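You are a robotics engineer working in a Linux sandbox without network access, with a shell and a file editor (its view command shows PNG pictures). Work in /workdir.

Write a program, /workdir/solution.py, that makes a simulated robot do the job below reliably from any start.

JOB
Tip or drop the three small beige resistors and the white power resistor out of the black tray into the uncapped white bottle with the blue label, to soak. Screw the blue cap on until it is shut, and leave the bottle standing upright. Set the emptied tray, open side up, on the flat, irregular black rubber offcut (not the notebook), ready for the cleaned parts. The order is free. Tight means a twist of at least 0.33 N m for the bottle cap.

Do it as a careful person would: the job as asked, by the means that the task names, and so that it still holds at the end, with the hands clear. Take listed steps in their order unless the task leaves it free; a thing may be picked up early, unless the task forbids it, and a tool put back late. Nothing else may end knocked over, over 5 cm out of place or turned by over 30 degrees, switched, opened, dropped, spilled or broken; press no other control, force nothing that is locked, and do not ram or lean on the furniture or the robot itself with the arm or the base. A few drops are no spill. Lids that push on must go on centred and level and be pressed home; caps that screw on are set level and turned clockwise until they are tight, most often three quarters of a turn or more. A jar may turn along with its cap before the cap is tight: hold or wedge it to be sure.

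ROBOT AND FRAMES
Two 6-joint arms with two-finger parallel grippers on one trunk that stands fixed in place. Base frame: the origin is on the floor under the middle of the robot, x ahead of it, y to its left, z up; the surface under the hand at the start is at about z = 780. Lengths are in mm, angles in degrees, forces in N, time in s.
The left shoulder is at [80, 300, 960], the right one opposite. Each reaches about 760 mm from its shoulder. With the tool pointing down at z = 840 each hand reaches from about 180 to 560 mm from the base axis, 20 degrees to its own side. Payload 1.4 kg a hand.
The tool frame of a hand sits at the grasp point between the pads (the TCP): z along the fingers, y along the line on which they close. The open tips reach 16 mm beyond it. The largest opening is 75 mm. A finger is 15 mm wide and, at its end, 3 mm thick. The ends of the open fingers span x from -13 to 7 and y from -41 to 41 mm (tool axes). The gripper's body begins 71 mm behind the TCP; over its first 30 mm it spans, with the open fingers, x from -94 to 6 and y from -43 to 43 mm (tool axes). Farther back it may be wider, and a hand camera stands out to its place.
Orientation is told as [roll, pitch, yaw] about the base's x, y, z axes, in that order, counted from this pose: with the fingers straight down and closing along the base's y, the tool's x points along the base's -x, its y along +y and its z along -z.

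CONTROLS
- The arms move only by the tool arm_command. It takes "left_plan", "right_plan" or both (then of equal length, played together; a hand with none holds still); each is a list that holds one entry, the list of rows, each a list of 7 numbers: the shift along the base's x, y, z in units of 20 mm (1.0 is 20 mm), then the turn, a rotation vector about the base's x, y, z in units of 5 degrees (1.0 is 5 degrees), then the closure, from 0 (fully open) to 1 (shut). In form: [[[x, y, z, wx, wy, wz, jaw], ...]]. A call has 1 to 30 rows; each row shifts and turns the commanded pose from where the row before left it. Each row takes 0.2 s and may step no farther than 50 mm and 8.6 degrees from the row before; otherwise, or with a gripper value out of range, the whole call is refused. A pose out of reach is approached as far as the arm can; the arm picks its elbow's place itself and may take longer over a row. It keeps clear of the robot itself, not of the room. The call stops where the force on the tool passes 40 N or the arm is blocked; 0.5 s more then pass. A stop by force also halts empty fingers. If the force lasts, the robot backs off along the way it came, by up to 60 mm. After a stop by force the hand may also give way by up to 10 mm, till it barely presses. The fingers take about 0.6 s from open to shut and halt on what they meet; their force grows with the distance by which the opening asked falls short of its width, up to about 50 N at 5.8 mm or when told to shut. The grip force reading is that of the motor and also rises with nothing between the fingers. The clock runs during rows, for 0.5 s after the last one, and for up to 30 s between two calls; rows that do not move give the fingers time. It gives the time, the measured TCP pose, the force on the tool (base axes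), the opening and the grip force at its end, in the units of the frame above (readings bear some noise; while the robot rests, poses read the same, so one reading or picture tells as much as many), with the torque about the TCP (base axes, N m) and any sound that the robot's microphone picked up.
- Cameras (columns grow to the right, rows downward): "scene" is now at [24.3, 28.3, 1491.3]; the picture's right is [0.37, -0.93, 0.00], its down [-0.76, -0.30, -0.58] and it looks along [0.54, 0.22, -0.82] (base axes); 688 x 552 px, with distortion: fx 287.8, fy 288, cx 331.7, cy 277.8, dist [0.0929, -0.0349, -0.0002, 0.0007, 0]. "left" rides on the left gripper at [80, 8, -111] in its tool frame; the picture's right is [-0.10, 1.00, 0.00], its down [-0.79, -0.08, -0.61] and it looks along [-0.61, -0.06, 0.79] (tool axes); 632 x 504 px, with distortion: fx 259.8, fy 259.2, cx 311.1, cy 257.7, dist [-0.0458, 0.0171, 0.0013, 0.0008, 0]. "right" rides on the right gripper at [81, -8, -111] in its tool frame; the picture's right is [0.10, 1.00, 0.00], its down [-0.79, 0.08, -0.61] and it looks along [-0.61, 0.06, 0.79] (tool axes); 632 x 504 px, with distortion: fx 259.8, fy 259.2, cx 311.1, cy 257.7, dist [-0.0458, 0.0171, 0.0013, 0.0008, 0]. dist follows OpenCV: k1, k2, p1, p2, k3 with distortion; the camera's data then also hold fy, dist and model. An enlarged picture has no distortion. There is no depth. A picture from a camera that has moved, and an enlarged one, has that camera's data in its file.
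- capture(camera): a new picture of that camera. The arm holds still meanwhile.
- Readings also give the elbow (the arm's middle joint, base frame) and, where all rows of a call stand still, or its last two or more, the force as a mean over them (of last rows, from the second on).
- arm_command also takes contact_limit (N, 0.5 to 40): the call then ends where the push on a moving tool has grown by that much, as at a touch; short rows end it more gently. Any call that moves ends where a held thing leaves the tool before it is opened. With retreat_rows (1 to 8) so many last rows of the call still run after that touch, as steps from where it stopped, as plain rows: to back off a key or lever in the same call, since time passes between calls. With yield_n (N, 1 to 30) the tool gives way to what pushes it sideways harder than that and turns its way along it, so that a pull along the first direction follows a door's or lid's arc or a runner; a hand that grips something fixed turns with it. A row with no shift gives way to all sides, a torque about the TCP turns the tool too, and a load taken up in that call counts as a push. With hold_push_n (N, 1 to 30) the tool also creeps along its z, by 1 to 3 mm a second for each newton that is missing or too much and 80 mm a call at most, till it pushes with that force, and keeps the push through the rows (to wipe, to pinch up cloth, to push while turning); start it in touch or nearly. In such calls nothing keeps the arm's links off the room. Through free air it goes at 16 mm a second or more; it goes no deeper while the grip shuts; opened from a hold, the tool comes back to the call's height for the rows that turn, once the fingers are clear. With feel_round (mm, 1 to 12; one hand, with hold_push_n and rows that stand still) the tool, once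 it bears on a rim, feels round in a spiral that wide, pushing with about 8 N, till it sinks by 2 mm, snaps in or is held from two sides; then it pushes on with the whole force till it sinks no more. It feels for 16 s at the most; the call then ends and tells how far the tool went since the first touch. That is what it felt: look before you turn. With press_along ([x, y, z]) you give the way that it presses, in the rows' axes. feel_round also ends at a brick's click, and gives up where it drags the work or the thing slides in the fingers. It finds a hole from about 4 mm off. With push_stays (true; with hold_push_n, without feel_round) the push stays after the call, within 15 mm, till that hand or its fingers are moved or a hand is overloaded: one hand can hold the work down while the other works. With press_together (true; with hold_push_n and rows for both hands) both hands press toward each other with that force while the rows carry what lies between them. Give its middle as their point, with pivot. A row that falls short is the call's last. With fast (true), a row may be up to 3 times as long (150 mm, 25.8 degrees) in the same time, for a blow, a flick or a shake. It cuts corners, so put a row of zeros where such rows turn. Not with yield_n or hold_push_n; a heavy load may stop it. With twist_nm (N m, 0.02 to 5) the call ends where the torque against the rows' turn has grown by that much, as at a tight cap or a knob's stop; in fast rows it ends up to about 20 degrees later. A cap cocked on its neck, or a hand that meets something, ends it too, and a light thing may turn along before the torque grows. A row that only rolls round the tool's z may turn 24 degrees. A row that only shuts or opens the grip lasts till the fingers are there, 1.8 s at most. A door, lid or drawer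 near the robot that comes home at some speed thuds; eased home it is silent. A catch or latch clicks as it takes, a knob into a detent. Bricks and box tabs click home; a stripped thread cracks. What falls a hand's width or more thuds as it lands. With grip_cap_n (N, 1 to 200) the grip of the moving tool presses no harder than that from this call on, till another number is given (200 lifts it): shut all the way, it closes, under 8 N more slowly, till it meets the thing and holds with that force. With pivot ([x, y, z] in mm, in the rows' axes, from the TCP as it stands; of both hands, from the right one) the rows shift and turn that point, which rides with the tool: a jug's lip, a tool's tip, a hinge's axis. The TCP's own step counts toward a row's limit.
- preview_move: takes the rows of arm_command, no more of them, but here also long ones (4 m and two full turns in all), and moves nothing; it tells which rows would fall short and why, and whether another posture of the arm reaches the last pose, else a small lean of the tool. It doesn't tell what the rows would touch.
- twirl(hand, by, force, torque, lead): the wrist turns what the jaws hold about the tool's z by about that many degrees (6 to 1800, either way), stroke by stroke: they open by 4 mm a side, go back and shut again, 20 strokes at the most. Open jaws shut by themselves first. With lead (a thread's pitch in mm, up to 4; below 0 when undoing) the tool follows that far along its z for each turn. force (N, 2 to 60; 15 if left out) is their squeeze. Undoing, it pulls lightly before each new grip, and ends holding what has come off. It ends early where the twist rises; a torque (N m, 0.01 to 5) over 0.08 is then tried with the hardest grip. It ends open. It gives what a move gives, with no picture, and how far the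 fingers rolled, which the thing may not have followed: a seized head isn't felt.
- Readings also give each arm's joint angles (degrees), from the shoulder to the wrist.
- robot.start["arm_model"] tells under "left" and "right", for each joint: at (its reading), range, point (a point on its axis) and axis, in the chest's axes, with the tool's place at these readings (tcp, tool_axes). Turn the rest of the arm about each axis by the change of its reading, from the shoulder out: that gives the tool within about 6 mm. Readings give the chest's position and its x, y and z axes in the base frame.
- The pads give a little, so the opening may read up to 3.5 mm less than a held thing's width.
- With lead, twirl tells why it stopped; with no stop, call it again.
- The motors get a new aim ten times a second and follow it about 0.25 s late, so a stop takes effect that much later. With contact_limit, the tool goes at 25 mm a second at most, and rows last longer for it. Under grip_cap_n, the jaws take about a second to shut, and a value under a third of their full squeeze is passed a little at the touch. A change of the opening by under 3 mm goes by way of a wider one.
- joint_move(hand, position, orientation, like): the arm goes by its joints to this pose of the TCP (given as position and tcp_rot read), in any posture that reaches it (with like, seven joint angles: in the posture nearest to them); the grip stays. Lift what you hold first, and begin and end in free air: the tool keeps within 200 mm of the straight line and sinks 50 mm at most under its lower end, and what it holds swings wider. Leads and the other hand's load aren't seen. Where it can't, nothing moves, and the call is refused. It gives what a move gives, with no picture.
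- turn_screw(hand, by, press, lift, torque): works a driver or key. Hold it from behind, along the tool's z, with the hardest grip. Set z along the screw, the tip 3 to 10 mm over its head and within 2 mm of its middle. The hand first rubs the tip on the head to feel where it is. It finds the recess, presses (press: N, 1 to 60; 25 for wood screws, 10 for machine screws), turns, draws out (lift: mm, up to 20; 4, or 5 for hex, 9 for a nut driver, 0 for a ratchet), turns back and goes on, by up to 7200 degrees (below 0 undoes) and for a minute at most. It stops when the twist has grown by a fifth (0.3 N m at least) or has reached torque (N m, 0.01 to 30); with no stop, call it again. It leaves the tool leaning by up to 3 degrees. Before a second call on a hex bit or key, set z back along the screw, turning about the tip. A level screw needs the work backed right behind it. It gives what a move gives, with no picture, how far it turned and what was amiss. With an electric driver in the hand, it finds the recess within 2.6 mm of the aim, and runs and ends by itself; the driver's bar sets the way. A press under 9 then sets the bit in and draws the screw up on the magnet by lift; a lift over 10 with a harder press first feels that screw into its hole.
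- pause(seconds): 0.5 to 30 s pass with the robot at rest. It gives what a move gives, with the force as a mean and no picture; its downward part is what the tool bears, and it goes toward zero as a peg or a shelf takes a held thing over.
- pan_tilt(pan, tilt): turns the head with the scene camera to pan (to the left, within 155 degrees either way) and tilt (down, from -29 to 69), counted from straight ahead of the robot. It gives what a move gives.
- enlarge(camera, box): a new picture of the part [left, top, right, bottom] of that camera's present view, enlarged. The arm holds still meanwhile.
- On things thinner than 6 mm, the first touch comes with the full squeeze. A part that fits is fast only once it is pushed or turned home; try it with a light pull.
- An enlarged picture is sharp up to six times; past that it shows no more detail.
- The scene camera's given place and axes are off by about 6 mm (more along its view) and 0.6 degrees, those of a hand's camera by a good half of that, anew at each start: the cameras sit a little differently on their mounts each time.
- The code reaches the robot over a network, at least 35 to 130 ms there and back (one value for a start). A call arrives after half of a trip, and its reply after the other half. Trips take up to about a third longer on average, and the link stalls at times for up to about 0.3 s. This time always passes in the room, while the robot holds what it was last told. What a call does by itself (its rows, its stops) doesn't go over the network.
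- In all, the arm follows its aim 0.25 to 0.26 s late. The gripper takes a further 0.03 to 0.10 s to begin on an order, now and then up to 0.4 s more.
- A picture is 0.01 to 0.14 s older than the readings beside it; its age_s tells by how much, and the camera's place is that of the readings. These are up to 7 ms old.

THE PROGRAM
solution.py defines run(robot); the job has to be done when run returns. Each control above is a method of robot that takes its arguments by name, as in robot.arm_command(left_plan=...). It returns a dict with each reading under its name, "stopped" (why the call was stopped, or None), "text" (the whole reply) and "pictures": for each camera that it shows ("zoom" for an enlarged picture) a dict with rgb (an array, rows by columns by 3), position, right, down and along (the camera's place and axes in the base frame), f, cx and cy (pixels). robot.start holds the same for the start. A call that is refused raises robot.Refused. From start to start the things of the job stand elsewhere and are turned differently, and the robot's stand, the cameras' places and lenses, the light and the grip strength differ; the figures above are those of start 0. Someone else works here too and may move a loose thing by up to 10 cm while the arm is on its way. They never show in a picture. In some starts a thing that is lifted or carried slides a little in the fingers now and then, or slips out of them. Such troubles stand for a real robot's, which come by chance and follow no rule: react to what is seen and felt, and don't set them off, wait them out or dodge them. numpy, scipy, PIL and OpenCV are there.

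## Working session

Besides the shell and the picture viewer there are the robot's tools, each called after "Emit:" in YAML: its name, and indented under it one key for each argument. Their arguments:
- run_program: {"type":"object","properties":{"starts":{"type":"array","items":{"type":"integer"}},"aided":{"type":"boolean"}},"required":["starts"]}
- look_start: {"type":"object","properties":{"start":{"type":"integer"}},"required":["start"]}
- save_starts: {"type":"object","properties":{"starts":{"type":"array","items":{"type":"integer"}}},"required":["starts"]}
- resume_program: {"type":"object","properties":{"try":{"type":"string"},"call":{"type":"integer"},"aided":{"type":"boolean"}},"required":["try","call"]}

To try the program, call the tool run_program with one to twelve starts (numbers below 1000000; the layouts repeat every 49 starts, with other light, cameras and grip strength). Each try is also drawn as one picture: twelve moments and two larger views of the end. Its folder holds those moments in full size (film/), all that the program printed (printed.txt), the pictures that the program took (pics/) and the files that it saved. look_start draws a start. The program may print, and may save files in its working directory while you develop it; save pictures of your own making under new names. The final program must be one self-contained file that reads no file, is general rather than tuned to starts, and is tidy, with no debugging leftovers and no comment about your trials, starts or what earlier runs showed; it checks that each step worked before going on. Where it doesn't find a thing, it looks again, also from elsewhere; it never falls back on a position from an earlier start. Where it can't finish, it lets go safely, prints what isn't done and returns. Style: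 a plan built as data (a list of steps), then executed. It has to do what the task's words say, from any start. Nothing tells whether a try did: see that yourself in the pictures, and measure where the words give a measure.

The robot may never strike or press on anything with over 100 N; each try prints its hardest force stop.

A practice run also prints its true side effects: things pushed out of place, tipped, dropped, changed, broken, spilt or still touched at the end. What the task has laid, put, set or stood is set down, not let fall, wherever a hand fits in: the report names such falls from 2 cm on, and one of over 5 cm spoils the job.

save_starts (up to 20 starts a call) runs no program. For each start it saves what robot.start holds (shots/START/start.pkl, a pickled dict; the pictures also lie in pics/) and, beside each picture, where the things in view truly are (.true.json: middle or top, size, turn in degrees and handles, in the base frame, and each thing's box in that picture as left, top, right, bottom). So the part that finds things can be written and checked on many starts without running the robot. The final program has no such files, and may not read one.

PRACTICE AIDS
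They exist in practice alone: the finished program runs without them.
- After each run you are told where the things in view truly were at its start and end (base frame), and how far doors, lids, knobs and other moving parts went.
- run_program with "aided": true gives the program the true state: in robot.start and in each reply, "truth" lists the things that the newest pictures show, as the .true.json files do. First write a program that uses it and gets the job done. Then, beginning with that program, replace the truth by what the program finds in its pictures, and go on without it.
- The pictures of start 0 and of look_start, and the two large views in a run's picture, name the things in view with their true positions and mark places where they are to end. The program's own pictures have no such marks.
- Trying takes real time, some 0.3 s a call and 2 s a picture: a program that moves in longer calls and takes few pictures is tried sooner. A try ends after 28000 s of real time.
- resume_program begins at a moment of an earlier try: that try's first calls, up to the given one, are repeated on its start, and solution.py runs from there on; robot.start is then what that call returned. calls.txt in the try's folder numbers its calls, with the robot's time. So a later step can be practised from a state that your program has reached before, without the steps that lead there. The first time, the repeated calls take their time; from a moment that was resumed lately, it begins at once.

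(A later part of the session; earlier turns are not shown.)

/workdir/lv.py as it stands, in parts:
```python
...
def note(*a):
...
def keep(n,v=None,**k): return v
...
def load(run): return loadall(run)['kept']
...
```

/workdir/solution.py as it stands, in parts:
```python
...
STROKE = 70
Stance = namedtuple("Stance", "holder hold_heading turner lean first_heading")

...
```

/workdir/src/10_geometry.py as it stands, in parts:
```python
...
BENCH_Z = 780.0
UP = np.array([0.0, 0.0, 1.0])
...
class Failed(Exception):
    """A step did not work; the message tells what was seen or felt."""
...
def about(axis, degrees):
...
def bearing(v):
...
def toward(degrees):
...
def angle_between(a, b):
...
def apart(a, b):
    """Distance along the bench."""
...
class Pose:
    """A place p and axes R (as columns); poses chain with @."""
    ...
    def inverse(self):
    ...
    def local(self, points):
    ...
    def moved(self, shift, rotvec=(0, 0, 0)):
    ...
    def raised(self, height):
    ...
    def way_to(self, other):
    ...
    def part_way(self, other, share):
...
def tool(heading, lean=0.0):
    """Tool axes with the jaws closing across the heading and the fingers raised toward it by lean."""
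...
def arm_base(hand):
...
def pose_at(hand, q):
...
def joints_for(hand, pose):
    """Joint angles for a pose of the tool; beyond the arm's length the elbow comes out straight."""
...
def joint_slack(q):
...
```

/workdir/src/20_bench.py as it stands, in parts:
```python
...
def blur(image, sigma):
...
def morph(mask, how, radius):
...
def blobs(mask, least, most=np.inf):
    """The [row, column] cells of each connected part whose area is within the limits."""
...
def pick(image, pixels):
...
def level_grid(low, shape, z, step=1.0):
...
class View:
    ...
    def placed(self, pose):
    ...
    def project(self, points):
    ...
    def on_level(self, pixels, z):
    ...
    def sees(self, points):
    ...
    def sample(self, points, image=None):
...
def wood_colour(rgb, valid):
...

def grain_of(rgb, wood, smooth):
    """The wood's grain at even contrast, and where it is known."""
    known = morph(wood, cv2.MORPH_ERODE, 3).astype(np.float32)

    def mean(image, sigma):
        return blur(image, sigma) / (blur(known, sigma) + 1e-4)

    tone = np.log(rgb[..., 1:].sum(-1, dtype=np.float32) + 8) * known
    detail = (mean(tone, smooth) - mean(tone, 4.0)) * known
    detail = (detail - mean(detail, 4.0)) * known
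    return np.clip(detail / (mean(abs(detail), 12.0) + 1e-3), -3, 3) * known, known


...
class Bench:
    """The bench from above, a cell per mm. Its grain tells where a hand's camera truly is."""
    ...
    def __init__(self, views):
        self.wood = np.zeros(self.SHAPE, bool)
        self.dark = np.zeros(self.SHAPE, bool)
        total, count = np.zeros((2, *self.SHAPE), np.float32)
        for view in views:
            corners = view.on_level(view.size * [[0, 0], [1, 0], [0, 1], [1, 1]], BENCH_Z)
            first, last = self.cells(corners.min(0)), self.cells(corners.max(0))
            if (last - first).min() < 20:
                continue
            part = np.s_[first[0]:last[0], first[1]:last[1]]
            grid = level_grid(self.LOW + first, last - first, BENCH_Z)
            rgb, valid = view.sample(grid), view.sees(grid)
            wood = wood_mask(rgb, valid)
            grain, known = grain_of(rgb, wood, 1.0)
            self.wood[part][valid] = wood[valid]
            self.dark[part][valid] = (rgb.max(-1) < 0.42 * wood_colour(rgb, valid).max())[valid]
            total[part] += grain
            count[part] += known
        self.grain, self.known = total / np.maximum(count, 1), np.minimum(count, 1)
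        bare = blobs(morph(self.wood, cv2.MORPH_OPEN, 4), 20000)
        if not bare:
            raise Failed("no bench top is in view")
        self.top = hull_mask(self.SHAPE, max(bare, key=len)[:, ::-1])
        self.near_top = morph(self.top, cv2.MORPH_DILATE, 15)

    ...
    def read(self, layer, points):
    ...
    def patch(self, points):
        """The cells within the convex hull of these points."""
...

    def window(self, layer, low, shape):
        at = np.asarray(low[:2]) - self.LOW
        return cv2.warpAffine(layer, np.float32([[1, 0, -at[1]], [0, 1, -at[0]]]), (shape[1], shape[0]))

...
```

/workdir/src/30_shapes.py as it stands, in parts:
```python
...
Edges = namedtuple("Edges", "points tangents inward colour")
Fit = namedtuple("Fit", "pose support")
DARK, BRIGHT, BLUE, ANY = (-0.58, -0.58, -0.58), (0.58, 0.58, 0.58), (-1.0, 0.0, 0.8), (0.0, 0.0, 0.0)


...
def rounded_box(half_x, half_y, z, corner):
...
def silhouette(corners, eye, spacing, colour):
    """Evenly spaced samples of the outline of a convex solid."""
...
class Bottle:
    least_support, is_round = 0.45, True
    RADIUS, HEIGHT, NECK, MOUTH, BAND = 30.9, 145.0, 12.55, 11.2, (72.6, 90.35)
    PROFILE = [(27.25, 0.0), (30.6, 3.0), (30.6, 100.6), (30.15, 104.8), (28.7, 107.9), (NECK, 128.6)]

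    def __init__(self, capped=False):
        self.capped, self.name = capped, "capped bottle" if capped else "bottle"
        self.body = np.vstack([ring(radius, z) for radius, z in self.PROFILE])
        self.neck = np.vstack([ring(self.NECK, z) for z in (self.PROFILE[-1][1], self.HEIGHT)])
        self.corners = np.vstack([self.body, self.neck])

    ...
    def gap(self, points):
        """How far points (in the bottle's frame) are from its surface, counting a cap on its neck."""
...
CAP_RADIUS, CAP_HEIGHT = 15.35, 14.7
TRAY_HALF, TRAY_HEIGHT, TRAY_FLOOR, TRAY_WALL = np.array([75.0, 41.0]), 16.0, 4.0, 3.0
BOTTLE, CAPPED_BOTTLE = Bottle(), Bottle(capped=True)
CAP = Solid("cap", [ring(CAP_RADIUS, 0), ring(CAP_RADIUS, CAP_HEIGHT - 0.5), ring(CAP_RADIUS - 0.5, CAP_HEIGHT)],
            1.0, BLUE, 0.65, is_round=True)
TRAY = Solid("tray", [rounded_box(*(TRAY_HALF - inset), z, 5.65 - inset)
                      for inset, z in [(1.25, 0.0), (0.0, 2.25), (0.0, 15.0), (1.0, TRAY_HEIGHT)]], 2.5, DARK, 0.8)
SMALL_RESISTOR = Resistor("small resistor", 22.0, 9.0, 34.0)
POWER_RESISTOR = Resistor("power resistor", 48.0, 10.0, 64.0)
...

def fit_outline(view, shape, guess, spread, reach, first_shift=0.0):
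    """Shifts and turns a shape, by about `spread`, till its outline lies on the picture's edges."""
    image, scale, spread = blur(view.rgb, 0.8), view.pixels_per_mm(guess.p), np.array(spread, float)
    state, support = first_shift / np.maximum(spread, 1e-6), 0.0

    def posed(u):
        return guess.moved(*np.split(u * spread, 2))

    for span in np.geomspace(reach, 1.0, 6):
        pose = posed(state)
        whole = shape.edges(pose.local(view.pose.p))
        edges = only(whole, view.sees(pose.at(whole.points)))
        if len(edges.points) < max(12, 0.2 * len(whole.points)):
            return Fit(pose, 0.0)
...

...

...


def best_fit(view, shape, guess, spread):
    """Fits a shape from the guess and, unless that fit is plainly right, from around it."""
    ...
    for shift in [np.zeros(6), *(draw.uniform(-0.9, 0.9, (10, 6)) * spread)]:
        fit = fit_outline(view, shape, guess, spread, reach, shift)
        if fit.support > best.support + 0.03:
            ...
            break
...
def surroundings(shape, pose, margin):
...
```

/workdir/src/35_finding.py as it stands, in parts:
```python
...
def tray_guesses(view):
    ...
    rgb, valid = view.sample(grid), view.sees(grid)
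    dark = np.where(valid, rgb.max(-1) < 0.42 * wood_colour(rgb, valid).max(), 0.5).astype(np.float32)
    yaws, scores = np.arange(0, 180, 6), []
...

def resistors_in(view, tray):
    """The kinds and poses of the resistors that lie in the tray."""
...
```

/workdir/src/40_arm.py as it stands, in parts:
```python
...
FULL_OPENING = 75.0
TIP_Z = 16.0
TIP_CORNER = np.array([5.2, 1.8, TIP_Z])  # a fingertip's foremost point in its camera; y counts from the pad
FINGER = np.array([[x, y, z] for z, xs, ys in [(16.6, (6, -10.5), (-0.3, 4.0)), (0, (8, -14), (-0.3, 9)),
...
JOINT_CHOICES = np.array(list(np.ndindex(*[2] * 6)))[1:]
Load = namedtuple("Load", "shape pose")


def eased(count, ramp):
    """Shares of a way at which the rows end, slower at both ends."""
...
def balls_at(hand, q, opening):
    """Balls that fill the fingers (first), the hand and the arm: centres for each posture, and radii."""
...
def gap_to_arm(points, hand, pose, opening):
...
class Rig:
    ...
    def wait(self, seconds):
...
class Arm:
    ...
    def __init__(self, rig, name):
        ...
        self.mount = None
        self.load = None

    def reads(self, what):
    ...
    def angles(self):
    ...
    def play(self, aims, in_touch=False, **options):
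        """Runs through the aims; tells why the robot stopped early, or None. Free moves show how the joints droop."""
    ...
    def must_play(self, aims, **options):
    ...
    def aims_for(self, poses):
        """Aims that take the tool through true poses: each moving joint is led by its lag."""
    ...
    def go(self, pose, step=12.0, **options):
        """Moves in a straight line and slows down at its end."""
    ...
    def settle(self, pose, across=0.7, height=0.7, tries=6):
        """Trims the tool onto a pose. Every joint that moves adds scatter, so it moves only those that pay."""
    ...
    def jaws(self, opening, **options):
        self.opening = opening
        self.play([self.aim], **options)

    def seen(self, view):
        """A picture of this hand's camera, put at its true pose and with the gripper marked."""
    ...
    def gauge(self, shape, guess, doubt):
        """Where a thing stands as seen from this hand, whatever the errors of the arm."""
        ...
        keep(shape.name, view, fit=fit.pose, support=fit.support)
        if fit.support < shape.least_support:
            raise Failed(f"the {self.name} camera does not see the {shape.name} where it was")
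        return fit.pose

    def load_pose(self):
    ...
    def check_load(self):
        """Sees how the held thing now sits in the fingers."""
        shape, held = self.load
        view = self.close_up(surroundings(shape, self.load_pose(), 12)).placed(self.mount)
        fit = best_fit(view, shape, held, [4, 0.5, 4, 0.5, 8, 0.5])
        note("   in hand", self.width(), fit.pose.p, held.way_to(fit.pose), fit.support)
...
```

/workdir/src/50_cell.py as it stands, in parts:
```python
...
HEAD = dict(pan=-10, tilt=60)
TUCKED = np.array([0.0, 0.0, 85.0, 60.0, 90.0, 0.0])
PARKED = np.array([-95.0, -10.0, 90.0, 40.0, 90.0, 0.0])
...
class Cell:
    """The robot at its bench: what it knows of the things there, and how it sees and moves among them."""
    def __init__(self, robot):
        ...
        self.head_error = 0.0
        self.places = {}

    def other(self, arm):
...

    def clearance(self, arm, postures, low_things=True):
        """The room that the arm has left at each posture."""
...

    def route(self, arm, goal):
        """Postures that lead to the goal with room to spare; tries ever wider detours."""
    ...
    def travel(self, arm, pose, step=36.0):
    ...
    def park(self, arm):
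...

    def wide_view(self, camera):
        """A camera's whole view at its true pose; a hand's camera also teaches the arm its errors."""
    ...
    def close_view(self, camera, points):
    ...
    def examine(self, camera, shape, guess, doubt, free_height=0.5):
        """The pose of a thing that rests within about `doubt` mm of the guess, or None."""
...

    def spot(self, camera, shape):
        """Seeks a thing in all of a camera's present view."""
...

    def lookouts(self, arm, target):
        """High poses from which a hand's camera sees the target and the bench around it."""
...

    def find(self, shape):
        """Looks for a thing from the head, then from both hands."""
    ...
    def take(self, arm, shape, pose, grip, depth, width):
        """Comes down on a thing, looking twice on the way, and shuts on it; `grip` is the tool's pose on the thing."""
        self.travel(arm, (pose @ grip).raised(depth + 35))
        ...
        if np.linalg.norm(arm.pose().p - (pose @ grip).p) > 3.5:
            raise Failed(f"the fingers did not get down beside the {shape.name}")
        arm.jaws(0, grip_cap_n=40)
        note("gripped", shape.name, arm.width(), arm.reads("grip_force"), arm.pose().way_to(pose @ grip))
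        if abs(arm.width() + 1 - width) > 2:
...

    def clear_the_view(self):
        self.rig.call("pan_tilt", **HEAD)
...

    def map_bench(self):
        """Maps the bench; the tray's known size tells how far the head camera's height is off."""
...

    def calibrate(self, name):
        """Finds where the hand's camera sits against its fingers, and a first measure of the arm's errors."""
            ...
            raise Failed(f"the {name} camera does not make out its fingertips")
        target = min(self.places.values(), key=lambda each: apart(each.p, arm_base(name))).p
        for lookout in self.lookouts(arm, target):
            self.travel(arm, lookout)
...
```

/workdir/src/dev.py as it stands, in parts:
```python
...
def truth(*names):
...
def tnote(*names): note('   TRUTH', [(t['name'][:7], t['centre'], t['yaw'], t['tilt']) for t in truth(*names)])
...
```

```bash
cd /workdir && cp -r src old/src_ctx3 && python - <<'E'
def sub(f,a,b,c=1):
    s=open(f).read(); assert a in s,(f,a); open(f,'w').write(s.replace(a,b,c))
# pivot for fits
sub('src/30_shapes.py','def fit_outline(view, shape, guess, spread, reach, first_shift=0.0):','def fit_outline(view, shape, guess, spread, reach, first_shift=0.0, pivot=None):')
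sub('src/30_shapes.py','''    def posed(u):
        return guess.moved(*np.split(u * spread, 2))
''','''    hinge = Pose(guess.p if pivot is None else pivot)

    def posed(u):
        return hinge.moved(*np.split(u * spread, 2)) @ hinge.inverse() @ guess
''')
sub('src/30_shapes.py','''1e-6), 0.0

    hinge''','''1e-6), 0.0
    hinge''')
sub('src/30_shapes.py','def best_fit(view, shape, guess, spread):','def best_fit(view, shape, guess, spread, pivot=None):')
sub('src/30_shapes.py','spread, reach, shift)','spread, reach, shift, pivot)')
# bench colours
sub('src/20_bench.py','''        self.dark = np.zeros(self.SHAPE, bool)
''','''        self.tint = np.zeros((*self.SHAPE, 3), np.float32)
''')
sub('src/20_bench.py','''            self.dark[part][valid] = (rgb.max(-1) < 0.42 * wood_colour(rgb, valid).max())[valid]
''','''            self.tint[part][valid] = np.log(blur(rgb, 1.0) + 12)[valid]
''')
sub('src/20_bench.py','''def grain_of(''','''def dark_mask(rgb, valid):
    return valid & (rgb.max(-1) < 0.42 * wood_colour(rgb, valid).max())


def grain_of(''')
sub('src/35_finding.py','np.where(valid, rgb.max(-1) < 0.42 * wood_colour(rgb, valid).max(), 0.5)','np.where(valid, dark_mask(rgb, valid), 0.5)')
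s=open('src/35_finding.py').read()
s=s[:s.index('def resistors_in')]+'''def long_axis(points):
    return np.linalg.svd(points - points.mean(0), full_matrices=False)[2][0]


def offcut_in(view, bench, tray):
    """The middle of the offcut's bare rubber, with x along it: a dark patch that is neither a box nor a strip."""
    grid = level_grid(Bench.LOW, Bench.SHAPE, BENCH_Z + OFFCUT_HEIGHT)
    dark = dark_mask(view.sample(grid), view.sees(grid)) & morph(bench.top, cv2.MORPH_ERODE, 3)
    if tray:
        dark &= ~bench.behind(view, surroundings(TRAY, tray, 6))
    for cells in blobs(morph(dark, cv2.MORPH_OPEN, 6), 8000, 24000):
        points = grid[cells[:, 0], cells[:, 1]]
        hull = cv2.convexHull(cells.astype(np.int32))
        width, length = sorted(cv2.minAreaRect(hull)[1])
        note("   offcut?", len(cells), width, length, cv2.contourArea(hull) / width / length)
        if 75 < width < 140 and 165 < length < 270 and cv2.contourArea(hull) < 0.9 * width * length:
            return Pose(points.mean(0), about(2, bearing(long_axis(np.argwhere(bench.patch(points))))))
    return None


def resistors_among(view, grid, mask):
    """The resistors that explain the marked cells of a grid of 1 mm at the height of their tops, longest first."""
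    found, left = [], mask.astype(np.float32)
    for kind in (POWER_RESISTOR, SMALL_RESISTOR):
        half, yaws = np.array([kind.body, kind.side]) / 2, np.arange(0, 180, 10)
        around = [abs(level_grid([-30, -30], [61, 61], 0) @ about(2, yaw))[..., :2] - half for yaw in yaws]
        inside = [out.max(-1) < 0 for out in around]
        beside = [(out.max(-1) > 1.5) & (out.max(-1) < 4) for out in around]
        for _ in range(8):
            filled, spilt = (np.array([cv2.filter2D(left, -1, part / part.sum()) for part in parts])
                             for parts in (inside, beside))
            best = np.unravel_index((filled - 0.4 * spilt).argmax(), filled.shape)
            if filled[best] < 0.75:
                break
            yaw = yaws[best[0]] + bearing(grid[1, 0] - grid[0, 0])
            guess = Pose(grid[best[1:]] + (kind.side / 2 - RESISTOR_TOP) * UP, about(2, yaw))
            fit = best_fit(view, kind, guess, [3, 3, 0.3, 0.1, 0.1, 7])
            note("   resistor", kind.name, filled[best], fit)
            seen = fit.support > kind.least_support
            found += [Thing(kind, fit.pose)] * seen
            if not seen and kind is POWER_RESISTOR:
                break
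            left[(abs((fit.pose if seen else guess).local(grid)[..., :2]) < half + 1.5).all(-1)] = 0
    return found


def resistors_in(view, tray):
    inner = TRAY_HALF + 6
    grid = tray.at(level_grid(-inner, (2 * inner).astype(int), TRAY_FLOOR + RESISTOR_TOP))
    light = blur(view.sample(grid).max(-1), 0.6) > 0.45 * wood_colour(view.rgb, view.covered == 0).max()
    light &= view.sees(grid) & (abs(tray.local(grid)[..., :2]) < TRAY_HALF - TRAY_WALL).all(-1)
    return resistors_among(view, grid, morph(light, cv2.MORPH_CLOSE, 1))


GUESSES = {"tray": tray_guesses, "bottle": bottle_guesses, "cap": cap_guesses}


'''
open('src/35_finding.py','w').write(s)
sub('src/20_bench.py','''    def window(''','''    def behind(self, view, points):
        """The cells that a convex thing hides from a camera."""
        return self.patch(view.on_level(view.project(points), BENCH_Z))

    def window(''')
sub('src/30_shapes.py','''BOTTLE, CAPPED_BOTTLE =''','''OFFCUT_HEIGHT, RESISTOR_TOP = 2.0, 7.0
BOTTLE, CAPPED_BOTTLE =''')
sub('src/30_shapes.py','''Fit = namedtuple("Fit", "pose support")
''','''Fit = namedtuple("Fit", "pose support")
Thing = namedtuple("Thing", "shape pose")
''')
sub('src/30_shapes.py','''        self.capped, self.name = capped, "capped bottle" if capped else "bottle"
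''','''        self.capped = capped
''')
sub('src/30_shapes.py','least_support, is_round = 0.45, True','name, least_support, is_round = "bottle", 0.45, True')
sub('src/40_arm.py','Load = namedtuple("Load", "shape pose")\n','')
sub('src/40_arm.py','''        fit = best_fit(view, shape, held, [4, 0.5, 4, 0.5, 8, 0.5])''','''        fit = best_fit(view, shape, held, [4, 0.7, 4, 0.7, 8, 0.7], PAD_MIDDLE)''')
sub('src/40_arm.py','''        if fit.support < shape.least_support:
            raise Failed(f"the {shape.name} is not seen between the fingers")
        self.load = Load(shape, fit.pose)
''','''        if fit.support > shape.least_support:
            self.load = Thing(shape, fit.pose)
        return fit.support > shape.least_support
''')
sub('src/40_arm.py','"""Sees how the held thing now sits in the fingers."""','"""Looks how the held thing now sits in the fingers; tells whether it was seen there."""')
sub('src/40_arm.py','TIP_CORNER =','PAD_MIDDLE = np.array([-2.5, 0.0, 11.0])\nTIP_CORNER =')
sub('src/40_arm.py','''        self.load = None
''','''        self.load, self.taken_at, self.way_out = None, None, None
''')
sub('src/40_arm.py','''    def seen(self, view):''','''    def withdraw(self):
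        """Lets go and leaves the place of work the way it came."""
        if self.way_out:
            opening, shift = self.way_out
            self.jaws(opening)
            self.load = None
            self.must_play(self.aims_for([self.pose().moved(share * shift) for share in eased(8, 4)]))
            self.way_out = None

    def seen(self, view):''')
sub('src/40_arm.py','''        self.play([self.aim], **options)''','''        self.play([self.aim], in_touch=True, **options)''')

s=open('src/50_cell.py').read()
a=s.index('    def spot('); b=s.index('    def lookouts(')
s=s[:a]+'''    def spot(self, camera, name):
        """Seeks a thing in all of a camera's present view, and notes its place."""
        view, pose = self.wide_view(camera), None
        if name == "offcut":
            pose = offcut_in(view, self.bench, self.places.get("tray"))
        else:
            guesses = [guess for guess in GUESSES[name](view) if self.bench.read(self.bench.near_top, guess.p)]
            last = self.places.get(name, self.places.get("bottle", Pose(WORK_MIDDLE)))
            for guess in sorted(guesses, key=lambda each: apart(each.p, last.p))[:5]:
                pose = pose or self.examine(camera, self.shapes[name], guess, 12)
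        if pose:
            self.places[name] = pose
        return pose

'''+s[b:]
a=s.index('    def find('); b=s.index('    def clear_the_view(')
s=s[:a]+'''    def find(self, name):
        """Looks for a thing from the head, then from both hands."""
        self.park_both()
        pose = self.spot("scene", name)
        target = self.places.get(name, self.places.get("bottle", Pose(WORK_MIDDLE))).p
        for arm in self.nearest_arms(target):
            for lookout in self.lookouts(arm, target):
                if pose is None:
                    self.travel(arm, lookout)
                    pose = self.spot(arm.name, name)
            self.park(arm)
        if pose is None:
            raise Failed(f"the {name} is not to be seen")
        note("found", name, pose)
        return pose

    def look_at(self, arm, shape, guess, doubt):
        self.wide_view(arm.name)
        pose = self.examine(arm.name, shape, guess, doubt)
        if pose is None:
            raise Failed(f"the {shape.name} is no longer seen where it was")
        return pose

'''+s[b:]
a=s.index('    def map_bench('); b=s.index('    def calibrate(')
s=s[:a]+'''    def bench_tiles(self):
        return [keep("map", self.close_view("scene", [x, y, BENCH_Z] + rounded_box(140, 185, 0, 1))) for x, y in TILES]

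    def map_bench(self):
        """Maps the bench; the tray's known size tells how far the head camera's height is off."""
        self.wide_view("scene")
        tiles = self.bench_tiles()
        self.bench = Bench(tiles)
        tray = self.spot("scene", "tray")
        tray = tray and self.examine("scene", TRAY, tray, 12, free_height=20)
        if tray:
            error = tray.p[2] - BENCH_Z
            self.head_error += error
            self.bench = Bench([tile.placed(tile.pose.raised(-error)) for tile in tiles])
        self.spot("scene", "bottle")

'''+s[b:]
s=s.replace('''        target = min(self.places.values(), key=lambda each: apart(each.p, arm_base(name))).p
''','''        target = min([each.p for each in self.places.values()] or [WORK_MIDDLE], key=lambda p: apart(p, arm_base(name)))
''')
s=s.replace('''TUCKED =''','''TILES = [(200, -500), (430, -330), (430, 0), (430, 330), (660, -330), (660, 0), (660, 330)]
WORK_MIDDLE = np.array([450.0, 0.0, BENCH_Z])
TUCKED =''',1)
s=s.replace('''        self.places = {}
''','''        self.shapes = {"tray": TRAY, "bottle": BOTTLE, "cap": CAP}
        self.places = {}
''')
a=s.index('    def clearance('); b=s.index('    def route(')
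s=s[:a]+'''    def nearest_arms(self, point):
        return sorted(self.arms.values(), key=lambda arm: apart(arm_base(arm.name), point))

    def clearance(self, arm, postures):
        """The room that the arm has left at each posture: to the low things, the bottle and the other arm."""
        centres, radii = balls_at(arm.name, postures, arm.width())
        other = self.other(arm)
        gaps = [centres[..., 2] - BENCH_Z - TRAY_HEIGHT - 15, gap_to_arm(centres, other.name, other.pose(), other.width())]
        if "bottle" in self.places:
            gaps.append(BOTTLE.gap(self.places["bottle"].local(centres)))
        return (np.min(gaps, 0) - radii).min(1)

'''+s[b:]
s=s.replace('''    def wide_view(''','''    def park_both(self):
        for arm in self.arms.values():
            self.park(arm)

    def wide_view(''')
open('src/50_cell.py','w').write(s)
E
rm src/60_resistors.py
cat > src/55_handling.py <<'E'
# ---------------------------------------------------------------- taking, carrying and setting down

Hold = namedtuple("Hold", "grips width opening depth squeeze lift")
HEADINGS = np.arange(0, 360, 15)


def pinch(point, heading, lean, depth):
    """The tool's pose with its pads centred on a point and their lowest corner this deep below it."""
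    R = tool(heading, lean)
    along = TIP_Z + (depth + (TIP_CORNER[0] - PAD_MIDDLE[0]) * R[2, 0]) / R[2, 2]
    return Pose(point - R @ [PAD_MIDDLE[0], 0, along], R)


def round_grips(height, leans, depth):
    return [pinch(height * UP, heading, lean, depth) for heading in HEADINGS for lean in leans]


def wall_grips():
    x, y = TRAY_HALF - TRAY_WALL / 2
    walls = [([along, side * y], 0) for along in (-48, -24, 0, 24, 48) for side in (-1, 1)] + [([-x, 0], 90), ([x, 0], 90)]
    return [pinch([*at, TRAY_FLOOR + 7], heading + flip, lean, 5.0)
            for at, heading in walls for flip in (0, 180) for lean in (0, 15, 28, 40)]


def upright_grips(kind):
    """Grips across a lying resistor that leave enough of it sticking out on the camera's side."""
    off_middle = max(18.5 - kind.body / 2, 0.5)
    return [pinch(off_middle * toward(heading), heading, 0, kind.side / 2 - 2) for heading in (0, 180)]


def resistor_hold(kind):
    grips = [Pose([0, 0, abs(tilt) / 15], about(0, tilt)) @ pinch(np.zeros(3), heading, lean, kind.side / 2 - 2)
             for heading in (0, 180) for lean in (0, 20, 35) for tilt in (-25, -12, 0, 12, 25)]
    return Hold(grips, kind.side, kind.side + 11, 8, 40, 18)


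HOLDS = {
    TRAY: Hold(wall_grips(), TRAY_WALL, 17, 11, 200, 16),
    CAP: Hold(round_grips(CAP_HEIGHT / 2, (0, 10, 20, 30, 40), 5.3), 2 * CAP_RADIUS, 46, 14, 40, 18),
    BOTTLE: Hold(round_grips(Bottle.HEIGHT - 7, (15, 30, 45, 55), 8.5), 2 * Bottle.NECK, 44, 17, 40, 9),
    CAPPED_BOTTLE: Hold(round_grips(Bottle.HEIGHT - 4, (15, 30, 45, 55), 9.0), 2 * CAP_RADIUS, 46, 18, 40, 9),
    SMALL_RESISTOR: resistor_hold(SMALL_RESISTOR),
    POWER_RESISTOR: resistor_hold(POWER_RESISTOR),
}


def ease(arm, poses, opening, bottle):
    """The lesser of the joints' slack (degrees) and the room to the bottle (mm) at these poses and over them."""
    poses = [pose.raised(height) for pose in poses for height in (0, 45)]
    slack = arm.slack(*poses)
    if slack < 0 or bottle is None:
        return slack
    centres, radii = balls_at(arm.name, [joints_for(arm.name, pose) for pose in poses], opening)
    return min(slack, (BOTTLE.gap(bottle.local(centres)) - radii).min())


def finger_room(grip, opening, resistors):
    """How far the open fingertips stay from these resistors."""
    tips = grip.at([[x, side * (opening / 2 + y), 12] for x in (-10, -2, 6) for y in (-4, 4) for side in (-1, 1)])
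    gaps = [np.linalg.norm((abs(pose.local(tips)[:, :2]) - [kind.length / 2, kind.side / 2]).clip(0), axis=1).min()
            for kind, pose in resistors]
    return min(gaps, default=np.inf)


def lean_of(pose):
    return angle_between(pose.R[:, 2], -UP)


def take(cell, arm, thing, grip):
    """Comes down on a thing, looking twice on the way, and shuts on it; `grip` is the tool's pose on the thing."""
    (shape, pose), hold = thing, HOLDS[thing.shape]
    arm.jaws(hold.opening)
    cell.travel(arm, (pose @ grip).raised(hold.depth + 35))
    pose = cell.look_at(arm, shape, pose, 10)
    arm.way_out = hold.opening, 40 * UP
    arm.go((pose @ grip).raised(hold.depth + 6))
    arm.settle((pose @ grip).raised(hold.depth + 6), 1.5, 2.0, tries=3)
    pose = cell.look_at(arm, shape, pose, 4)
    arm.settle((pose @ grip).raised(hold.depth + 6), 1.0, 2.0, tries=3)
    arm.go((pose @ grip).raised(1.0), step=5)
    if arm.pose().p[2] - (pose @ grip).p[2] < 4.5:
        arm.settle(pose @ grip, 1.0, 0.8, tries=3)
    if np.linalg.norm(arm.pose().p - (pose @ grip).p) > 3.5:
        raise Failed(f"the fingers did not get down beside the {shape.name}")
    arm.jaws(0, grip_cap_n=hold.squeeze)
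    cell.rig.wait(0.5)
    note("gripped", shape.name, arm.width(), arm.reads("grip_force"), arm.pose().way_to(pose @ grip))
    if not is_holding(arm, shape):
        raise Failed(f"the fingers shut to {arm.width():.1f} mm instead of holding the {shape.name}")
    held = arm.pose().inverse() @ pose
    held.p[1] = grip.inverse().p[1]
    arm.load, arm.taken_at = Thing(shape, held), arm.pose()


def is_holding(arm, shape):
    width = HOLDS[shape].width
    return max(width - 3.5, 0.4) < arm.width() < width + 3


def lower_and_release(arm, pose):
    arm.go(pose.raised(4), step=6)
    arm.settle(pose.raised(4), 2.0, 1.5, tries=2)
    arm.go(pose.raised(-0.5), step=3, in_touch=True)
    arm.withdraw()


def put_back(cell, arm):
    """Sets a held thing down: on the spot if it is carried low, else where it was taken."""
    pose, origin = arm.pose(), arm.taken_at
    if pose.p[2] - origin.p[2] < 25:
        origin = pose.raised(origin.p[2] - pose.p[2])
    else:
        arm.go(pose.raised(20))
        cell.travel(arm, origin.raised(35), step=25)
    lower_and_release(arm, origin)


def carry(cell, thing, goals, resistors=()):
    """Takes a thing, carries it low and straight to the handiest of the goals, and sets it down."""
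    (shape, pose), hold = thing, HOLDS[thing.shape]
    bottle = None if shape.name == "bottle" else cell.places.get("bottle")
    choices = []
    for arm, grip in product(cell.arms.values(), hold.grips):
        if arm.slack(pose @ grip) > 5 and finger_room(pose @ grip, hold.opening, resistors) > 6:
            for goal in goals:
                way = [pose.part_way(goal, share) @ grip for share in np.linspace(0, 1, 5)]
                margin = ease(arm, way, hold.opening, bottle)
                effort = 0.15 * lean_of(grip) + 0.08 * np.linalg.norm(grip.p[:2]) + 0.01 * abs(pose.way_to(goal)[5])
                choices += [(min(margin, 20) - effort, arm, grip, goal)] * bool(margin > 5)
    if not choices:
        return False
    _, arm, grip, goal = max(choices, key=lambda choice: choice[0])
    note("CARRY", shape.name, _, arm.name, grip, goal)
    take(cell, arm, thing, grip)
    arm.go(arm.pose().raised(hold.lift), step=5)
    arm.settle(arm.taken_at.raised(hold.lift), 4.0, 2.0, tries=2)
    arm.check_load()
    start = arm.load_pose()
    way = start.way_to(goal.raised(hold.lift))
    shares = eased(int(max(np.linalg.norm(way[:3]) / 12, abs(way[5]) / 5)) + 5, 4)
    arm.must_play(arm.aims_for([start.part_way(goal.raised(hold.lift), share) @ arm.load.pose.inverse() for share in shares]))
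    cell.wide_view(arm.name)
    arm.check_load()
    arm.settle(goal.raised(hold.lift) @ arm.load.pose.inverse(), 2.0, 2.0, tries=2)
    tnote(shape.name)
    lower_and_release(arm, goal @ arm.load.pose.inverse())
    tnote(shape.name, "bag")
    if shape.name in cell.places:
        cell.places[shape.name] = goal
    return True


def free_spots(cell, thing):
    """Poses on bare wood, nearest first, to which a thing can be carried low and straight."""
    shape, pose = thing
    view = keep("ground", cell.close_view("scene", pose.p + rounded_box(330, 330, 0, 1)))
    bare = morph(Bench([view]).wood, cv2.MORPH_CLOSE, 3) | cell.bench.behind(view, surroundings(shape, pose, 14))
    bare &= cell.bench.top
    for name in cell.shapes.keys() & cell.places.keys() - {shape.name}:
        bare &= ~cell.bench.patch(cell.places[name].at(cell.shapes[name].corners))
    room = cv2.distanceTransform(bare.astype(np.uint8), cv2.DIST_L2, 3)
    rim = silhouette(shape.corners, 1e4 * UP, 10, ANY).points
    foot = np.vstack([rim * share for share in (1, 0.7, 0.3)])

    def crowding(place, margin):
        return np.mean(cell.bench.read(room, place.at(foot)) < margin)

    shifts = level_grid([-300, -300], [51, 51], 0, 12).reshape(-1, 3)
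    moves = product(shifts, [0] if shape.is_round else range(-90, 91, 30))
    for shift, yaw in sorted(moves, key=lambda move: np.linalg.norm(move[0]) + 0.6 * abs(move[1])):
        goal = Pose(pose.p + shift, about(2, pose.yaw + yaw))
        if crowding(goal, 12) == 0:
            on_the_way = max(crowding(pose.part_way(goal, share), 5) for share in np.linspace(0, 1, 10))
            if isinstance(shape, Resistor) or on_the_way <= crowding(pose, 5):
                yield goal


def relocate(cell, thing, suits, resistors=()):
    """Carries a thing to the nearest free spot that suits."""
    goals = islice(filter(suits, free_spots(cell, thing)), 40)
    if not any(carry(cell, thing, [goal], resistors) for goal in goals):
        raise Failed(f"there is no better place within reach for the {thing.shape.name}")


def line_up(arm, bottle, target, tolerance):
    """Looks and trims till the held thing is where `target` puts it over the bottle; gives the bottle as last seen."""
    arm.go(target(bottle), step=7)
    for _ in range(7):
        bottle = arm.gauge(BOTTLE, bottle, 5)
        if not arm.check_load():
            raise Failed(f"the {arm.load.shape.name} is not seen between the fingers")
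        off = arm.pose().way_to(target(bottle))
        note("   off", off); compare(arm, bottle)
        if np.linalg.norm(off[:2]) < tolerance and abs(off[2]) < 3:
            return bottle
        arm.settle(target(bottle), 0.6, 1.5)
    raise Failed(f"the {arm.load.shape.name} does not come to rest over the bottle's mouth")


E
cat > src/58_bottle.py <<'E'
# ---------------------------------------------------------------- the bottle's place

def reach_margin(hand, point, nearest, farthest):
    radius = apart(point, arm_base(hand))
    return min(radius - nearest, farthest - radius)


def bottle_margin(cell, bottle):
    """By how many mm the bottle's place suits the work of both hands and keeps off the other things."""
    pairs = [min(reach_margin(holder, bottle.p, 470, 700), reach_margin(turner, bottle.p, 270, 490))
             for holder, turner in (("left", "right"), ("right", "left"))]
    margins = [max(pairs)]
    for name, distance in (("cap", 95), ("tray", 190)):
        if name in cell.places:
            margins.append(apart(cell.places[name].p, bottle.p) - distance)
    return min(*margins, margin_to_offcut(cell, bottle))


def margin_to_offcut(cell, bottle):
    out = abs(cell.places["offcut"].local(bottle.p)[:2]) - TRAY_HALF
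    return np.linalg.norm(out.clip(0)) - Bottle.RADIUS - 25


def handy_bottle(cell):
    """Finds the bottle; where it stands badly for the work, moves it first."""
    bottle = cell.find("bottle")
    if bottle_margin(cell, bottle) < 0:
        relocate(cell, Thing(cell.shapes["bottle"], bottle), lambda goal: bottle_margin(cell, goal) > 25)
        bottle = cell.find("bottle")
    return bottle


E
cat > src/60_resistors.py <<'E'
# ---------------------------------------------------------------- the resistors

RESISTOR_COUNT = 4


def stray_resistors(cell):
    """Resistors that lie on the bench where there were none when it was mapped."""
    change = Bench(cell.bench_tiles()).tint - cell.bench.tint
    change -= blur(change.clip(-0.1, 0.1), 25)
    changed = (np.linalg.norm(change, axis=-1) > 0.09) & cell.bench.top
    head = cell.wide_view("scene")
    for name in cell.shapes.keys() & cell.places.keys():
        changed &= ~cell.bench.behind(head, surroundings(cell.shapes[name], cell.places[name], 3))
    keep("change", change=change, changed=changed)
    found = []
    for cells in blobs(morph(morph(changed, cv2.MORPH_CLOSE, 2), cv2.MORPH_OPEN, 3), 120, 1800)[:6]:
        grid = level_grid(Bench.LOW + cells.mean(0).round() - 45, [91, 91], BENCH_Z + RESISTOR_TOP)
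        view = keep("stray", cell.close_view("scene", grid.reshape(-1, 3)))
        found += resistors_among(view, grid, cell.bench.read(changed, view.on_level(view.project(grid), BENCH_Z)))
    return found


def loose_resistors(cell):
    """The resistors in the tray; once it is empty, those beside it."""
    tray = cell.find("tray")
    found = resistors_in(keep("res", cell.close_view("scene", surroundings(TRAY, tray, 10))), tray)
    return found or stray_resistors(cell)


def pick_choices(cell, resistor, others):
    """Arms and upright grips that can take a resistor to the bottle, each with its ease and its fingers' room."""
    (kind, pose), bottle = resistor, cell.places["bottle"]
    opening = HOLDS[kind].opening
    return [(ease(arm, [pose @ grip], opening, bottle), finger_room(pose @ grip, opening, others), arm, grip)
            for arm, grip in product(cell.arms.values(), upright_grips(kind))
            if reach_margin(arm.name, bottle.p, 380, 730) > 0 and reach_margin(arm.name, pose.p, 220, 600) > 0]


def can_pick(cell, resistors, least):
    return all(any(choice[0] > least for choice in pick_choices(cell, each, [])) for each in resistors)


def bring_within_reach(cell, resistors):
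    """Moves the tray, or a resistor that lies beside it, to where a hand can pick."""
    tray, stray = cell.places["tray"], resistors[0]
    if (abs(tray.local(stray.pose.p)[:2]) > TRAY_HALF).any():
        relocate(cell, stray, lambda goal: can_pick(cell, [Thing(stray.shape, goal)], 14))
        return

    def suits(goal):
        return can_pick(cell, [Thing(kind, goal @ tray.inverse() @ pose) for kind, pose in resistors], 14)

    relocate(cell, Thing(TRAY, tray), suits, resistors)


def over_mouth(arm, heading, height, bottle):
    """The tool's pose that holds its resistor upright with the body's lower end this high over the mouth."""
    kind, held = arm.load
    axis = held.R[:, 0] * np.sign(held.R[0, 0])
    R = bottle.R @ tool(heading - bottle.yaw, 90) @ about(1, np.degrees(np.arctan2(axis[2], axis[0])))
    return Pose(bottle.at((Bottle.HEIGHT + height) * UP) - R @ (held.p + axis * kind.body / 2), R)


def drop_into_bottle(cell, arm):
    bottle = cell.spot("scene", "bottle") or cell.places["bottle"]
    radial = bearing(bottle.p - arm_base(arm.name))
    heading = radial + max((0, 15, -15, 30, -30, 45, -45),
                           key=lambda aside: min(arm.slack(over_mouth(arm, radial + aside, 15, bottle)), 15))
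    waiting = over_mouth(arm, heading, 35, bottle)
    back = toward(bearing(arm.pose().p - bottle.p))
    for distance in (150, 40):
        if arm.slack(waiting.moved(distance * back)) > 3:
            cell.travel(arm, waiting.moved(distance * back), step=25)
    bottle = arm.gauge(BOTTLE, bottle, 14)
    for _ in range(3):
        bottle = line_up(arm, bottle, partial(over_mouth, arm, heading, 15), 2.5)
        bottle = line_up(arm, bottle, partial(over_mouth, arm, heading, 3), 1.0)
        arm.go(over_mouth(arm, heading, -5.5, bottle), step=4, in_touch=True)
        bottle = arm.gauge(BOTTLE, bottle, 4)
        off = arm.pose().way_to(over_mouth(arm, heading, -5.5, bottle))
        note("off in", off, arm.width()); compare(arm, bottle)
        if off[2] > -2.5 and np.linalg.norm(off[:2]) < 3.5:
            arm.withdraw()
            return
    raise Failed(f"the {arm.load.shape.name} does not go into the bottle's mouth")


def soak_next_resistor(cell):
    """Drops one more resistor into the bottle, or makes it possible to."""
    handy_bottle(cell)
    resistors = cell.loose
    choices = [(min(margin, 15) + 4 * min(room, 4), resistor, arm, grip) for resistor in resistors
               for margin, room, arm, grip in pick_choices(cell, resistor, [each for each in resistors if each is not resistor])
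               if margin > 7]
    if not can_pick(cell, resistors, 7):
        bring_within_reach(cell, sorted(resistors, key=lambda each: can_pick(cell, [each], 7)))
        return
    _, resistor, arm, grip = max(choices, key=lambda choice: choice[0])
    take(cell, arm, resistor, grip)
    arm.go(arm.pose().raised(30), step=8)
    if not arm.check_load():
        raise Failed(f"the {resistor.shape.name} is not seen between the fingers")
    drop_into_bottle(cell, arm)
    cell.soaking += 1


def resistors_are_soaking(cell):
    cell.loose = loose_resistors(cell)
    note("LOOSE", cell.loose, cell.soaking)
    return not cell.loose


E
cat > src/70_cap.py <<'E'
# ---------------------------------------------------------------- the cap

CAP_SEAT = Bottle.HEIGHT - 8.5  # height of the cap's foot when it lies loose on the thread
CAP_TRAVEL = 2.8  # how far the thread draws it down
STROKE = 70
TIGHT_READING = 0.65  # N m: the 0.33 that is asked, the joints' friction and a reserve
Stance = namedtuple("Stance", "holder hold_heading turner lean first_heading")


def over_neck(arm, yaw, height, bottle):
    return bottle @ Pose((Bottle.HEIGHT + height) * UP, about(2, yaw)) @ arm.load.pose.inverse()


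def lay_cap_on(cell):
    cap = cell.find("cap")
    bottle, hold, choices = handy_bottle(cell), HOLDS[CAP], []
    for arm in cell.arms.values():
        at_neck = [(lean_of(grip), ease(arm, [bottle.raised(CAP_SEAT) @ grip], hold.opening, None)) for grip in hold.grips]
        for grip in hold.grips:
            margin = min(ease(arm, [cap @ grip], hold.opening, bottle),
                         max(slack for lean, slack in at_neck if abs(lean - lean_of(grip)) < 1))
            choices += [(min(margin, 22) - 0.1 * lean_of(grip), arm, grip)] * bool(margin > 6)
    if not choices:
        raise Failed("no hand has room to take the cap")
    _, arm, grip = max(choices, key=lambda choice: choice[0])
    note("CAP grip", _, arm.name, grip)
    take(cell, arm, Thing(CAP, cap), grip)
    arm.go(arm.pose().raised(45))
    arm.check_load()
    yaw = max(HEADINGS, key=lambda each: ease(arm, [over_neck(arm, each, -10, bottle)], hold.opening, None))
    cell.travel(arm, over_neck(arm, yaw, 35, bottle), step=25)
    bottle = arm.gauge(BOTTLE, bottle, 12)
    bottle = line_up(arm, bottle, partial(over_neck, arm, yaw, 6), 1.0)
    arm.go(over_neck(arm, yaw, CAP_SEAT - Bottle.HEIGHT, bottle), step=3, in_touch=True)
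    note('z', arm.pose().way_to(over_neck(arm, yaw, 0, bottle))); compare(arm, bottle)
    arm.withdraw()


def cap_on_neck(cell, camera, bottle):
    """The height of the cap's foot on the bottle if it sits there centred and level, else None."""
    seat = bottle @ Pose(CAP_SEAT * UP)
    view = cell.close_view(camera, surroundings(CAP, seat, 12))
    fit = best_fit(view, CAP, seat, [0.4, 0.4, 3, 0.5, 0.5, 0])
    note("   on neck", camera, bottle.local(fit.pose.p), fit.support); tnote("bottle")
    keep("cap", view, fit=fit.pose, support=fit.support)
    height = bottle.local(fit.pose.p)[2]
    return height if fit.support > 0.5 and height < CAP_SEAT + 3 else None


def cap_is_on(cell):
    if cap_on_neck(cell, "scene", cell.find("bottle")) is None:
        cell.shapes["bottle"] = BOTTLE
        return False
    cell.shapes["bottle"] = CAPPED_BOTTLE
    cell.places.pop("cap", None)
    return True


def body_grip(bottle, heading, back=0.0):
    return Pose(bottle.at(99 * UP) + 0.3 * back * UP - (8 + back) * toward(heading), tool(heading, 82))


def cap_grip(bottle, heading, lean):
    return pinch(bottle.at((CAP_SEAT + (CAP_HEIGHT - CAP_TRAVEL) / 2) * UP), heading, lean, 10.0)


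def screwing_stance(cell, bottle):
    """Which hand holds the bottle and which turns the cap, and from where, so that they keep clear of each other."""
    best, most, headings = None, 0.0, np.arange(0, 360, 10)
    for holder, lean in product(cell.arms.values(), (25, 35, 45)):
        turner = cell.other(holder)
        grips = [cap_grip(bottle, heading, lean) for heading in headings]
        slack = np.array([turner.slack(grip, grip.raised(30)) for grip in grips])
        centres, radii = balls_at(turner.name, [joints_for(turner.name, grip) for grip in grips], HOLDS[CAP].opening)
        for heading in bearing(bottle.p - arm_base(holder.name)) + np.arange(-60, 61, 7.5):
            hold = body_grip(bottle, heading)
            room = (gap_to_arm(centres, holder.name, hold, 2 * Bottle.RADIUS) - radii).min(1)
            margin = np.minimum(np.minimum(slack, holder.slack(hold, body_grip(bottle, heading, 80))) - 4, room + 2)
            margin = np.min([np.roll(margin, k) for k in range(STROKE // 10 + 1)], 0)
            if margin.max() > most:
                best, most = Stance(holder, heading, turner, lean, headings[margin.argmax()]), margin.max()
    note("STANCE", most, best and (best.holder.name, best.hold_heading, best.lean, best.first_heading))
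    if best is None:
        raise Failed("the two hands have no room at the bottle")
    return best


def hold_bottle(cell, arm, bottle, heading):
    arm.jaws(FULL_OPENING)
    cell.travel(arm, body_grip(bottle, heading, 80))
    bottle = arm.gauge(CAPPED_BOTTLE, bottle, 14)
    for back in (35, 0):
        arm.way_out = FULL_OPENING, body_grip(bottle, heading, 80).p - body_grip(bottle, heading, back).p
        arm.go(body_grip(bottle, heading, back), step=8)
        arm.settle(body_grip(bottle, heading, back), 1.0, 1.5, tries=3)
        bottle = arm.gauge(CAPPED_BOTTLE, bottle, 5)
        arm.settle(body_grip(bottle, heading, back), 1.0, 1.5, tries=3)
    arm.jaws(0, grip_cap_n=6)
    arm.jaws(0, grip_cap_n=40)
    note("held", arm.width()); tnote("bottle")
    if abs(arm.width() - 2 * Bottle.RADIUS) > 4:
        raise Failed(f"the fingers shut to {arm.width():.1f} mm instead of holding the bottle")


def turn_one_stroke(stance, bottle):
    """Turns the gripped cap clockwise, feeling the twist after each few degrees; tells whether it got tight."""
    arm = stance.turner
    for heading in stance.first_heading - np.linspace(0, STROKE, 11)[1:]:
        arm.must_play(arm.aims_for([cap_grip(bottle, heading + short, stance.lean) for short in (3.5, 0)]), in_touch=True)
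        note("   T", arm.reads("torque")[2], stance.holder.reads("torque")[2])
        if arm.reads("torque")[2] > TIGHT_READING and stance.holder.reads("torque")[2] < -TIGHT_READING / 2:
            return True
    return False


def tighten_cap(cell):
    bottle = handy_bottle(cell)
    stance = screwing_stance(cell, bottle)
    arm, opening = stance.turner, HOLDS[CAP].opening

    def grip(turned=0.0):
        return cap_grip(bottle, stance.first_heading - turned, stance.lean)

    hold_bottle(cell, stance.holder, bottle, stance.hold_heading)
    arm.jaws(opening)
    cell.travel(arm, grip().raised(30))
    bottle = arm.gauge(CAPPED_BOTTLE, bottle, 10)
    arm.way_out = opening, 30 * UP
    arm.go(grip(), step=6)
    for _ in range(16):
        bottle = arm.gauge(CAPPED_BOTTLE, bottle, 5)
        arm.settle(grip(), 1.0, 1.0, tries=3)
        arm.jaws(0, grip_cap_n=200)
        if not is_holding(arm, CAP):
            raise Failed(f"the fingers shut to {arm.width():.1f} mm instead of holding the cap")
        tight = turn_one_stroke(stance, bottle)
        tnote("bottle")
        if tight:
            break
        arm.jaws(opening)
        arm.must_play(arm.aims_for([grip(STROKE * (1 - share)) for share in eased(12, 3)]))
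    else:
        raise Failed("the cap turns without getting tight")
    arm.must_play([pose_at(arm.name, arm.angles() + arm.droop)], in_touch=True)
    arm.withdraw()
    height = cap_on_neck(cell, arm.name, arm.gauge(CAPPED_BOTTLE, bottle, 8))
    cell.park(arm)
    stance.holder.withdraw()
    if height is None or height > CAP_SEAT - CAP_TRAVEL / 3:
        raise Failed("the cap resists but has not come down the thread")
    cell.cap_tight = True


def cap_is_tight(cell):
    return cell.cap_tight and cap_is_on(cell)


E
cat > src/80_tray.py <<'E'
# ---------------------------------------------------------------- the tray

def set_tray_on_offcut(cell):
    tray, offcut, bottle = Thing(TRAY, cell.places["tray"]), cell.places["offcut"], cell.find("bottle")
    if margin_to_offcut(cell, bottle) < -10:
        relocate(cell, Thing(cell.shapes["bottle"], bottle), lambda goal: margin_to_offcut(cell, goal) > 25)
    elif not carry(cell, tray, [offcut.moved(UP, yaw * UP) for yaw in (0, 180)]):
        relocate(cell, tray, lambda goal: apart(goal.p, WORK_MIDDLE) < apart(tray.pose.p, WORK_MIDDLE) - 40)
    else:
        cell.tray_set = True


def tray_is_on_offcut(cell):
    cell.park_both()
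    if cell.tray_set:
        cell.wide_view("scene")
        cell.examine("scene", TRAY, cell.places["tray"], 10)
        return True
    cell.find("tray"), cell.find("offcut")
    return False


E
cat > src/90_plan.py <<'E'
# ---------------------------------------------------------------- the plan

Step = namedtuple("Step", "aim act is_done tries")


def survey(cell):
    if cell.bench is None:
        cell.clear_the_view()
        cell.map_bench()
    for name, arm in cell.arms.items():
        if not arm.errors.samples:
            cell.calibrate(name)
    for name in ("tray", "offcut", "bottle", "cap"):
        cell.find(name)


def is_surveyed(cell):
    return len(cell.places) == 4


PLAN = [
    Step("find the things and calibrate the hands", survey, is_surveyed, 3),
    Step("drop the resistors into the bottle", soak_next_resistor, resistors_are_soaking, 14),
    Step("lay the cap on the bottle", lay_cap_on, cap_is_on, 5),
    Step("screw the cap tight", tighten_cap, cap_is_tight, 4),
    Step("set the tray on the rubber offcut", set_tray_on_offcut, tray_is_on_offcut, 6),
]


def make_safe(cell):
    """Sets down what the hands hold and draws them back, the upper hand first."""
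    for arm in sorted(cell.arms.values(), key=lambda each: -each.pose().p[2]):
        for _ in range(3):
            try:
                if arm.load and is_holding(arm, arm.load.shape):
                    put_back(cell, arm)
                arm.withdraw()
                cell.park(arm)
                break
            except Failed as why:
                print(f"While drawing back: {why}.")
                note("SAFE", why)


def work_on(cell, step):
    """Acts and checks in turn till the step is seen to be done or its tries are used up."""
    for tries_left in range(step.tries, -1, -1):
        try:
            if step.is_done(cell):
                return True
            if tries_left:
                note("ACT", step.aim)
                step.act(cell)
        except Failed as why:
            print(f"Trying to {step.aim}: {why}.")
            note("FAILED", why)
            make_safe(cell)
    return False


def run(robot):
    cell = Cell(robot)
    cell.soaking, cell.cap_tight, cell.tray_set = 0, False, False
    for number, step in enumerate(PLAN):
        if not work_on(cell, step):
            print("Not done: " + "; ".join(each.aim for each in PLAN[number:]) + ".")
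            return
    print("Done.")
E
sed -i '1,2c import copy\nfrom collections import namedtuple\nfrom functools import partial\nfrom itertools import islice, product' src/10_geometry.py
cat >> src/dev.py <<'E'
def compare(arm, bottle):
    B = truth('alcohol bottle'); sh = arm.load.shape; h = arm.pose().R[:, 1]; F = about(2, bearing(h) - 90)
    for t in truth('bottle cap' if sh is CAP else sh.name):
        if t['centre'][2] > 900 and B:
            true = np.array(t['centre']) - B[0]['centre'] - [0, 0, 72.5]; true[2] = t['centre'][2] - 925
            seen = arm.load_pose().at(UP * (7.35 if sh is CAP else 0)) - bottle.at(145 * UP)
            note('   COMPARE', sh.name, 'true', true @ F, 'true-seen', (true - seen) @ F, t['tilt'], B[0]['tilt'])
E
./b.sh && cat > t13.py <<'E'
from lv import *
print('upright slack by radius, roll')
for r in list(range(160,300,30))+list(range(400,561,20)):
    print(r,[round(min(joint_slack(joints_for('right',Pose([60+r,-300,802+k],tool(h)))) for k in (0,45))) for h in range(0,121,15)])
E
python t13.py
```

```text
upright slack by radius, roll
160 [27, 27, 26, 25, 23, 21, 19, 17, 13]
190 [34, 34, 33, 31, 30, 28, 25, 23, 11]
220 [41, 41, 40, 38, 36, 34, 32, 25, 9]
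250 [43, 43, 43, 43, 44, 41, 38, 23, 7]
280 [41, 41, 41, 42, 42, 43, 37, 22, 6]
400 [27, 27, 28, 29, 30, 32, 33, 19, 4]
420 [23, 23, 24, 25, 27, 29, 30, 19, 3]
440 [18, 19, 20, 21, 23, 25, 27, 19, 3]
460 [12, 12, 14, 16, 18, 21, 23, 18, 3]
480 [-8, -8, 1, 8, 12, 15, 19, 18, 3]
500 [-8, -8, -8, -8, -8, 7, 12, 16, 3]
520 [-8, -8, -8, -8, -8, -8, -8, 9, 2]
540 [-8, -8, -8, -8, -8, -8, -8, -8, -2]
560 [-8, -8, -8, -8, -8, -8, -8, -8, -8]
```

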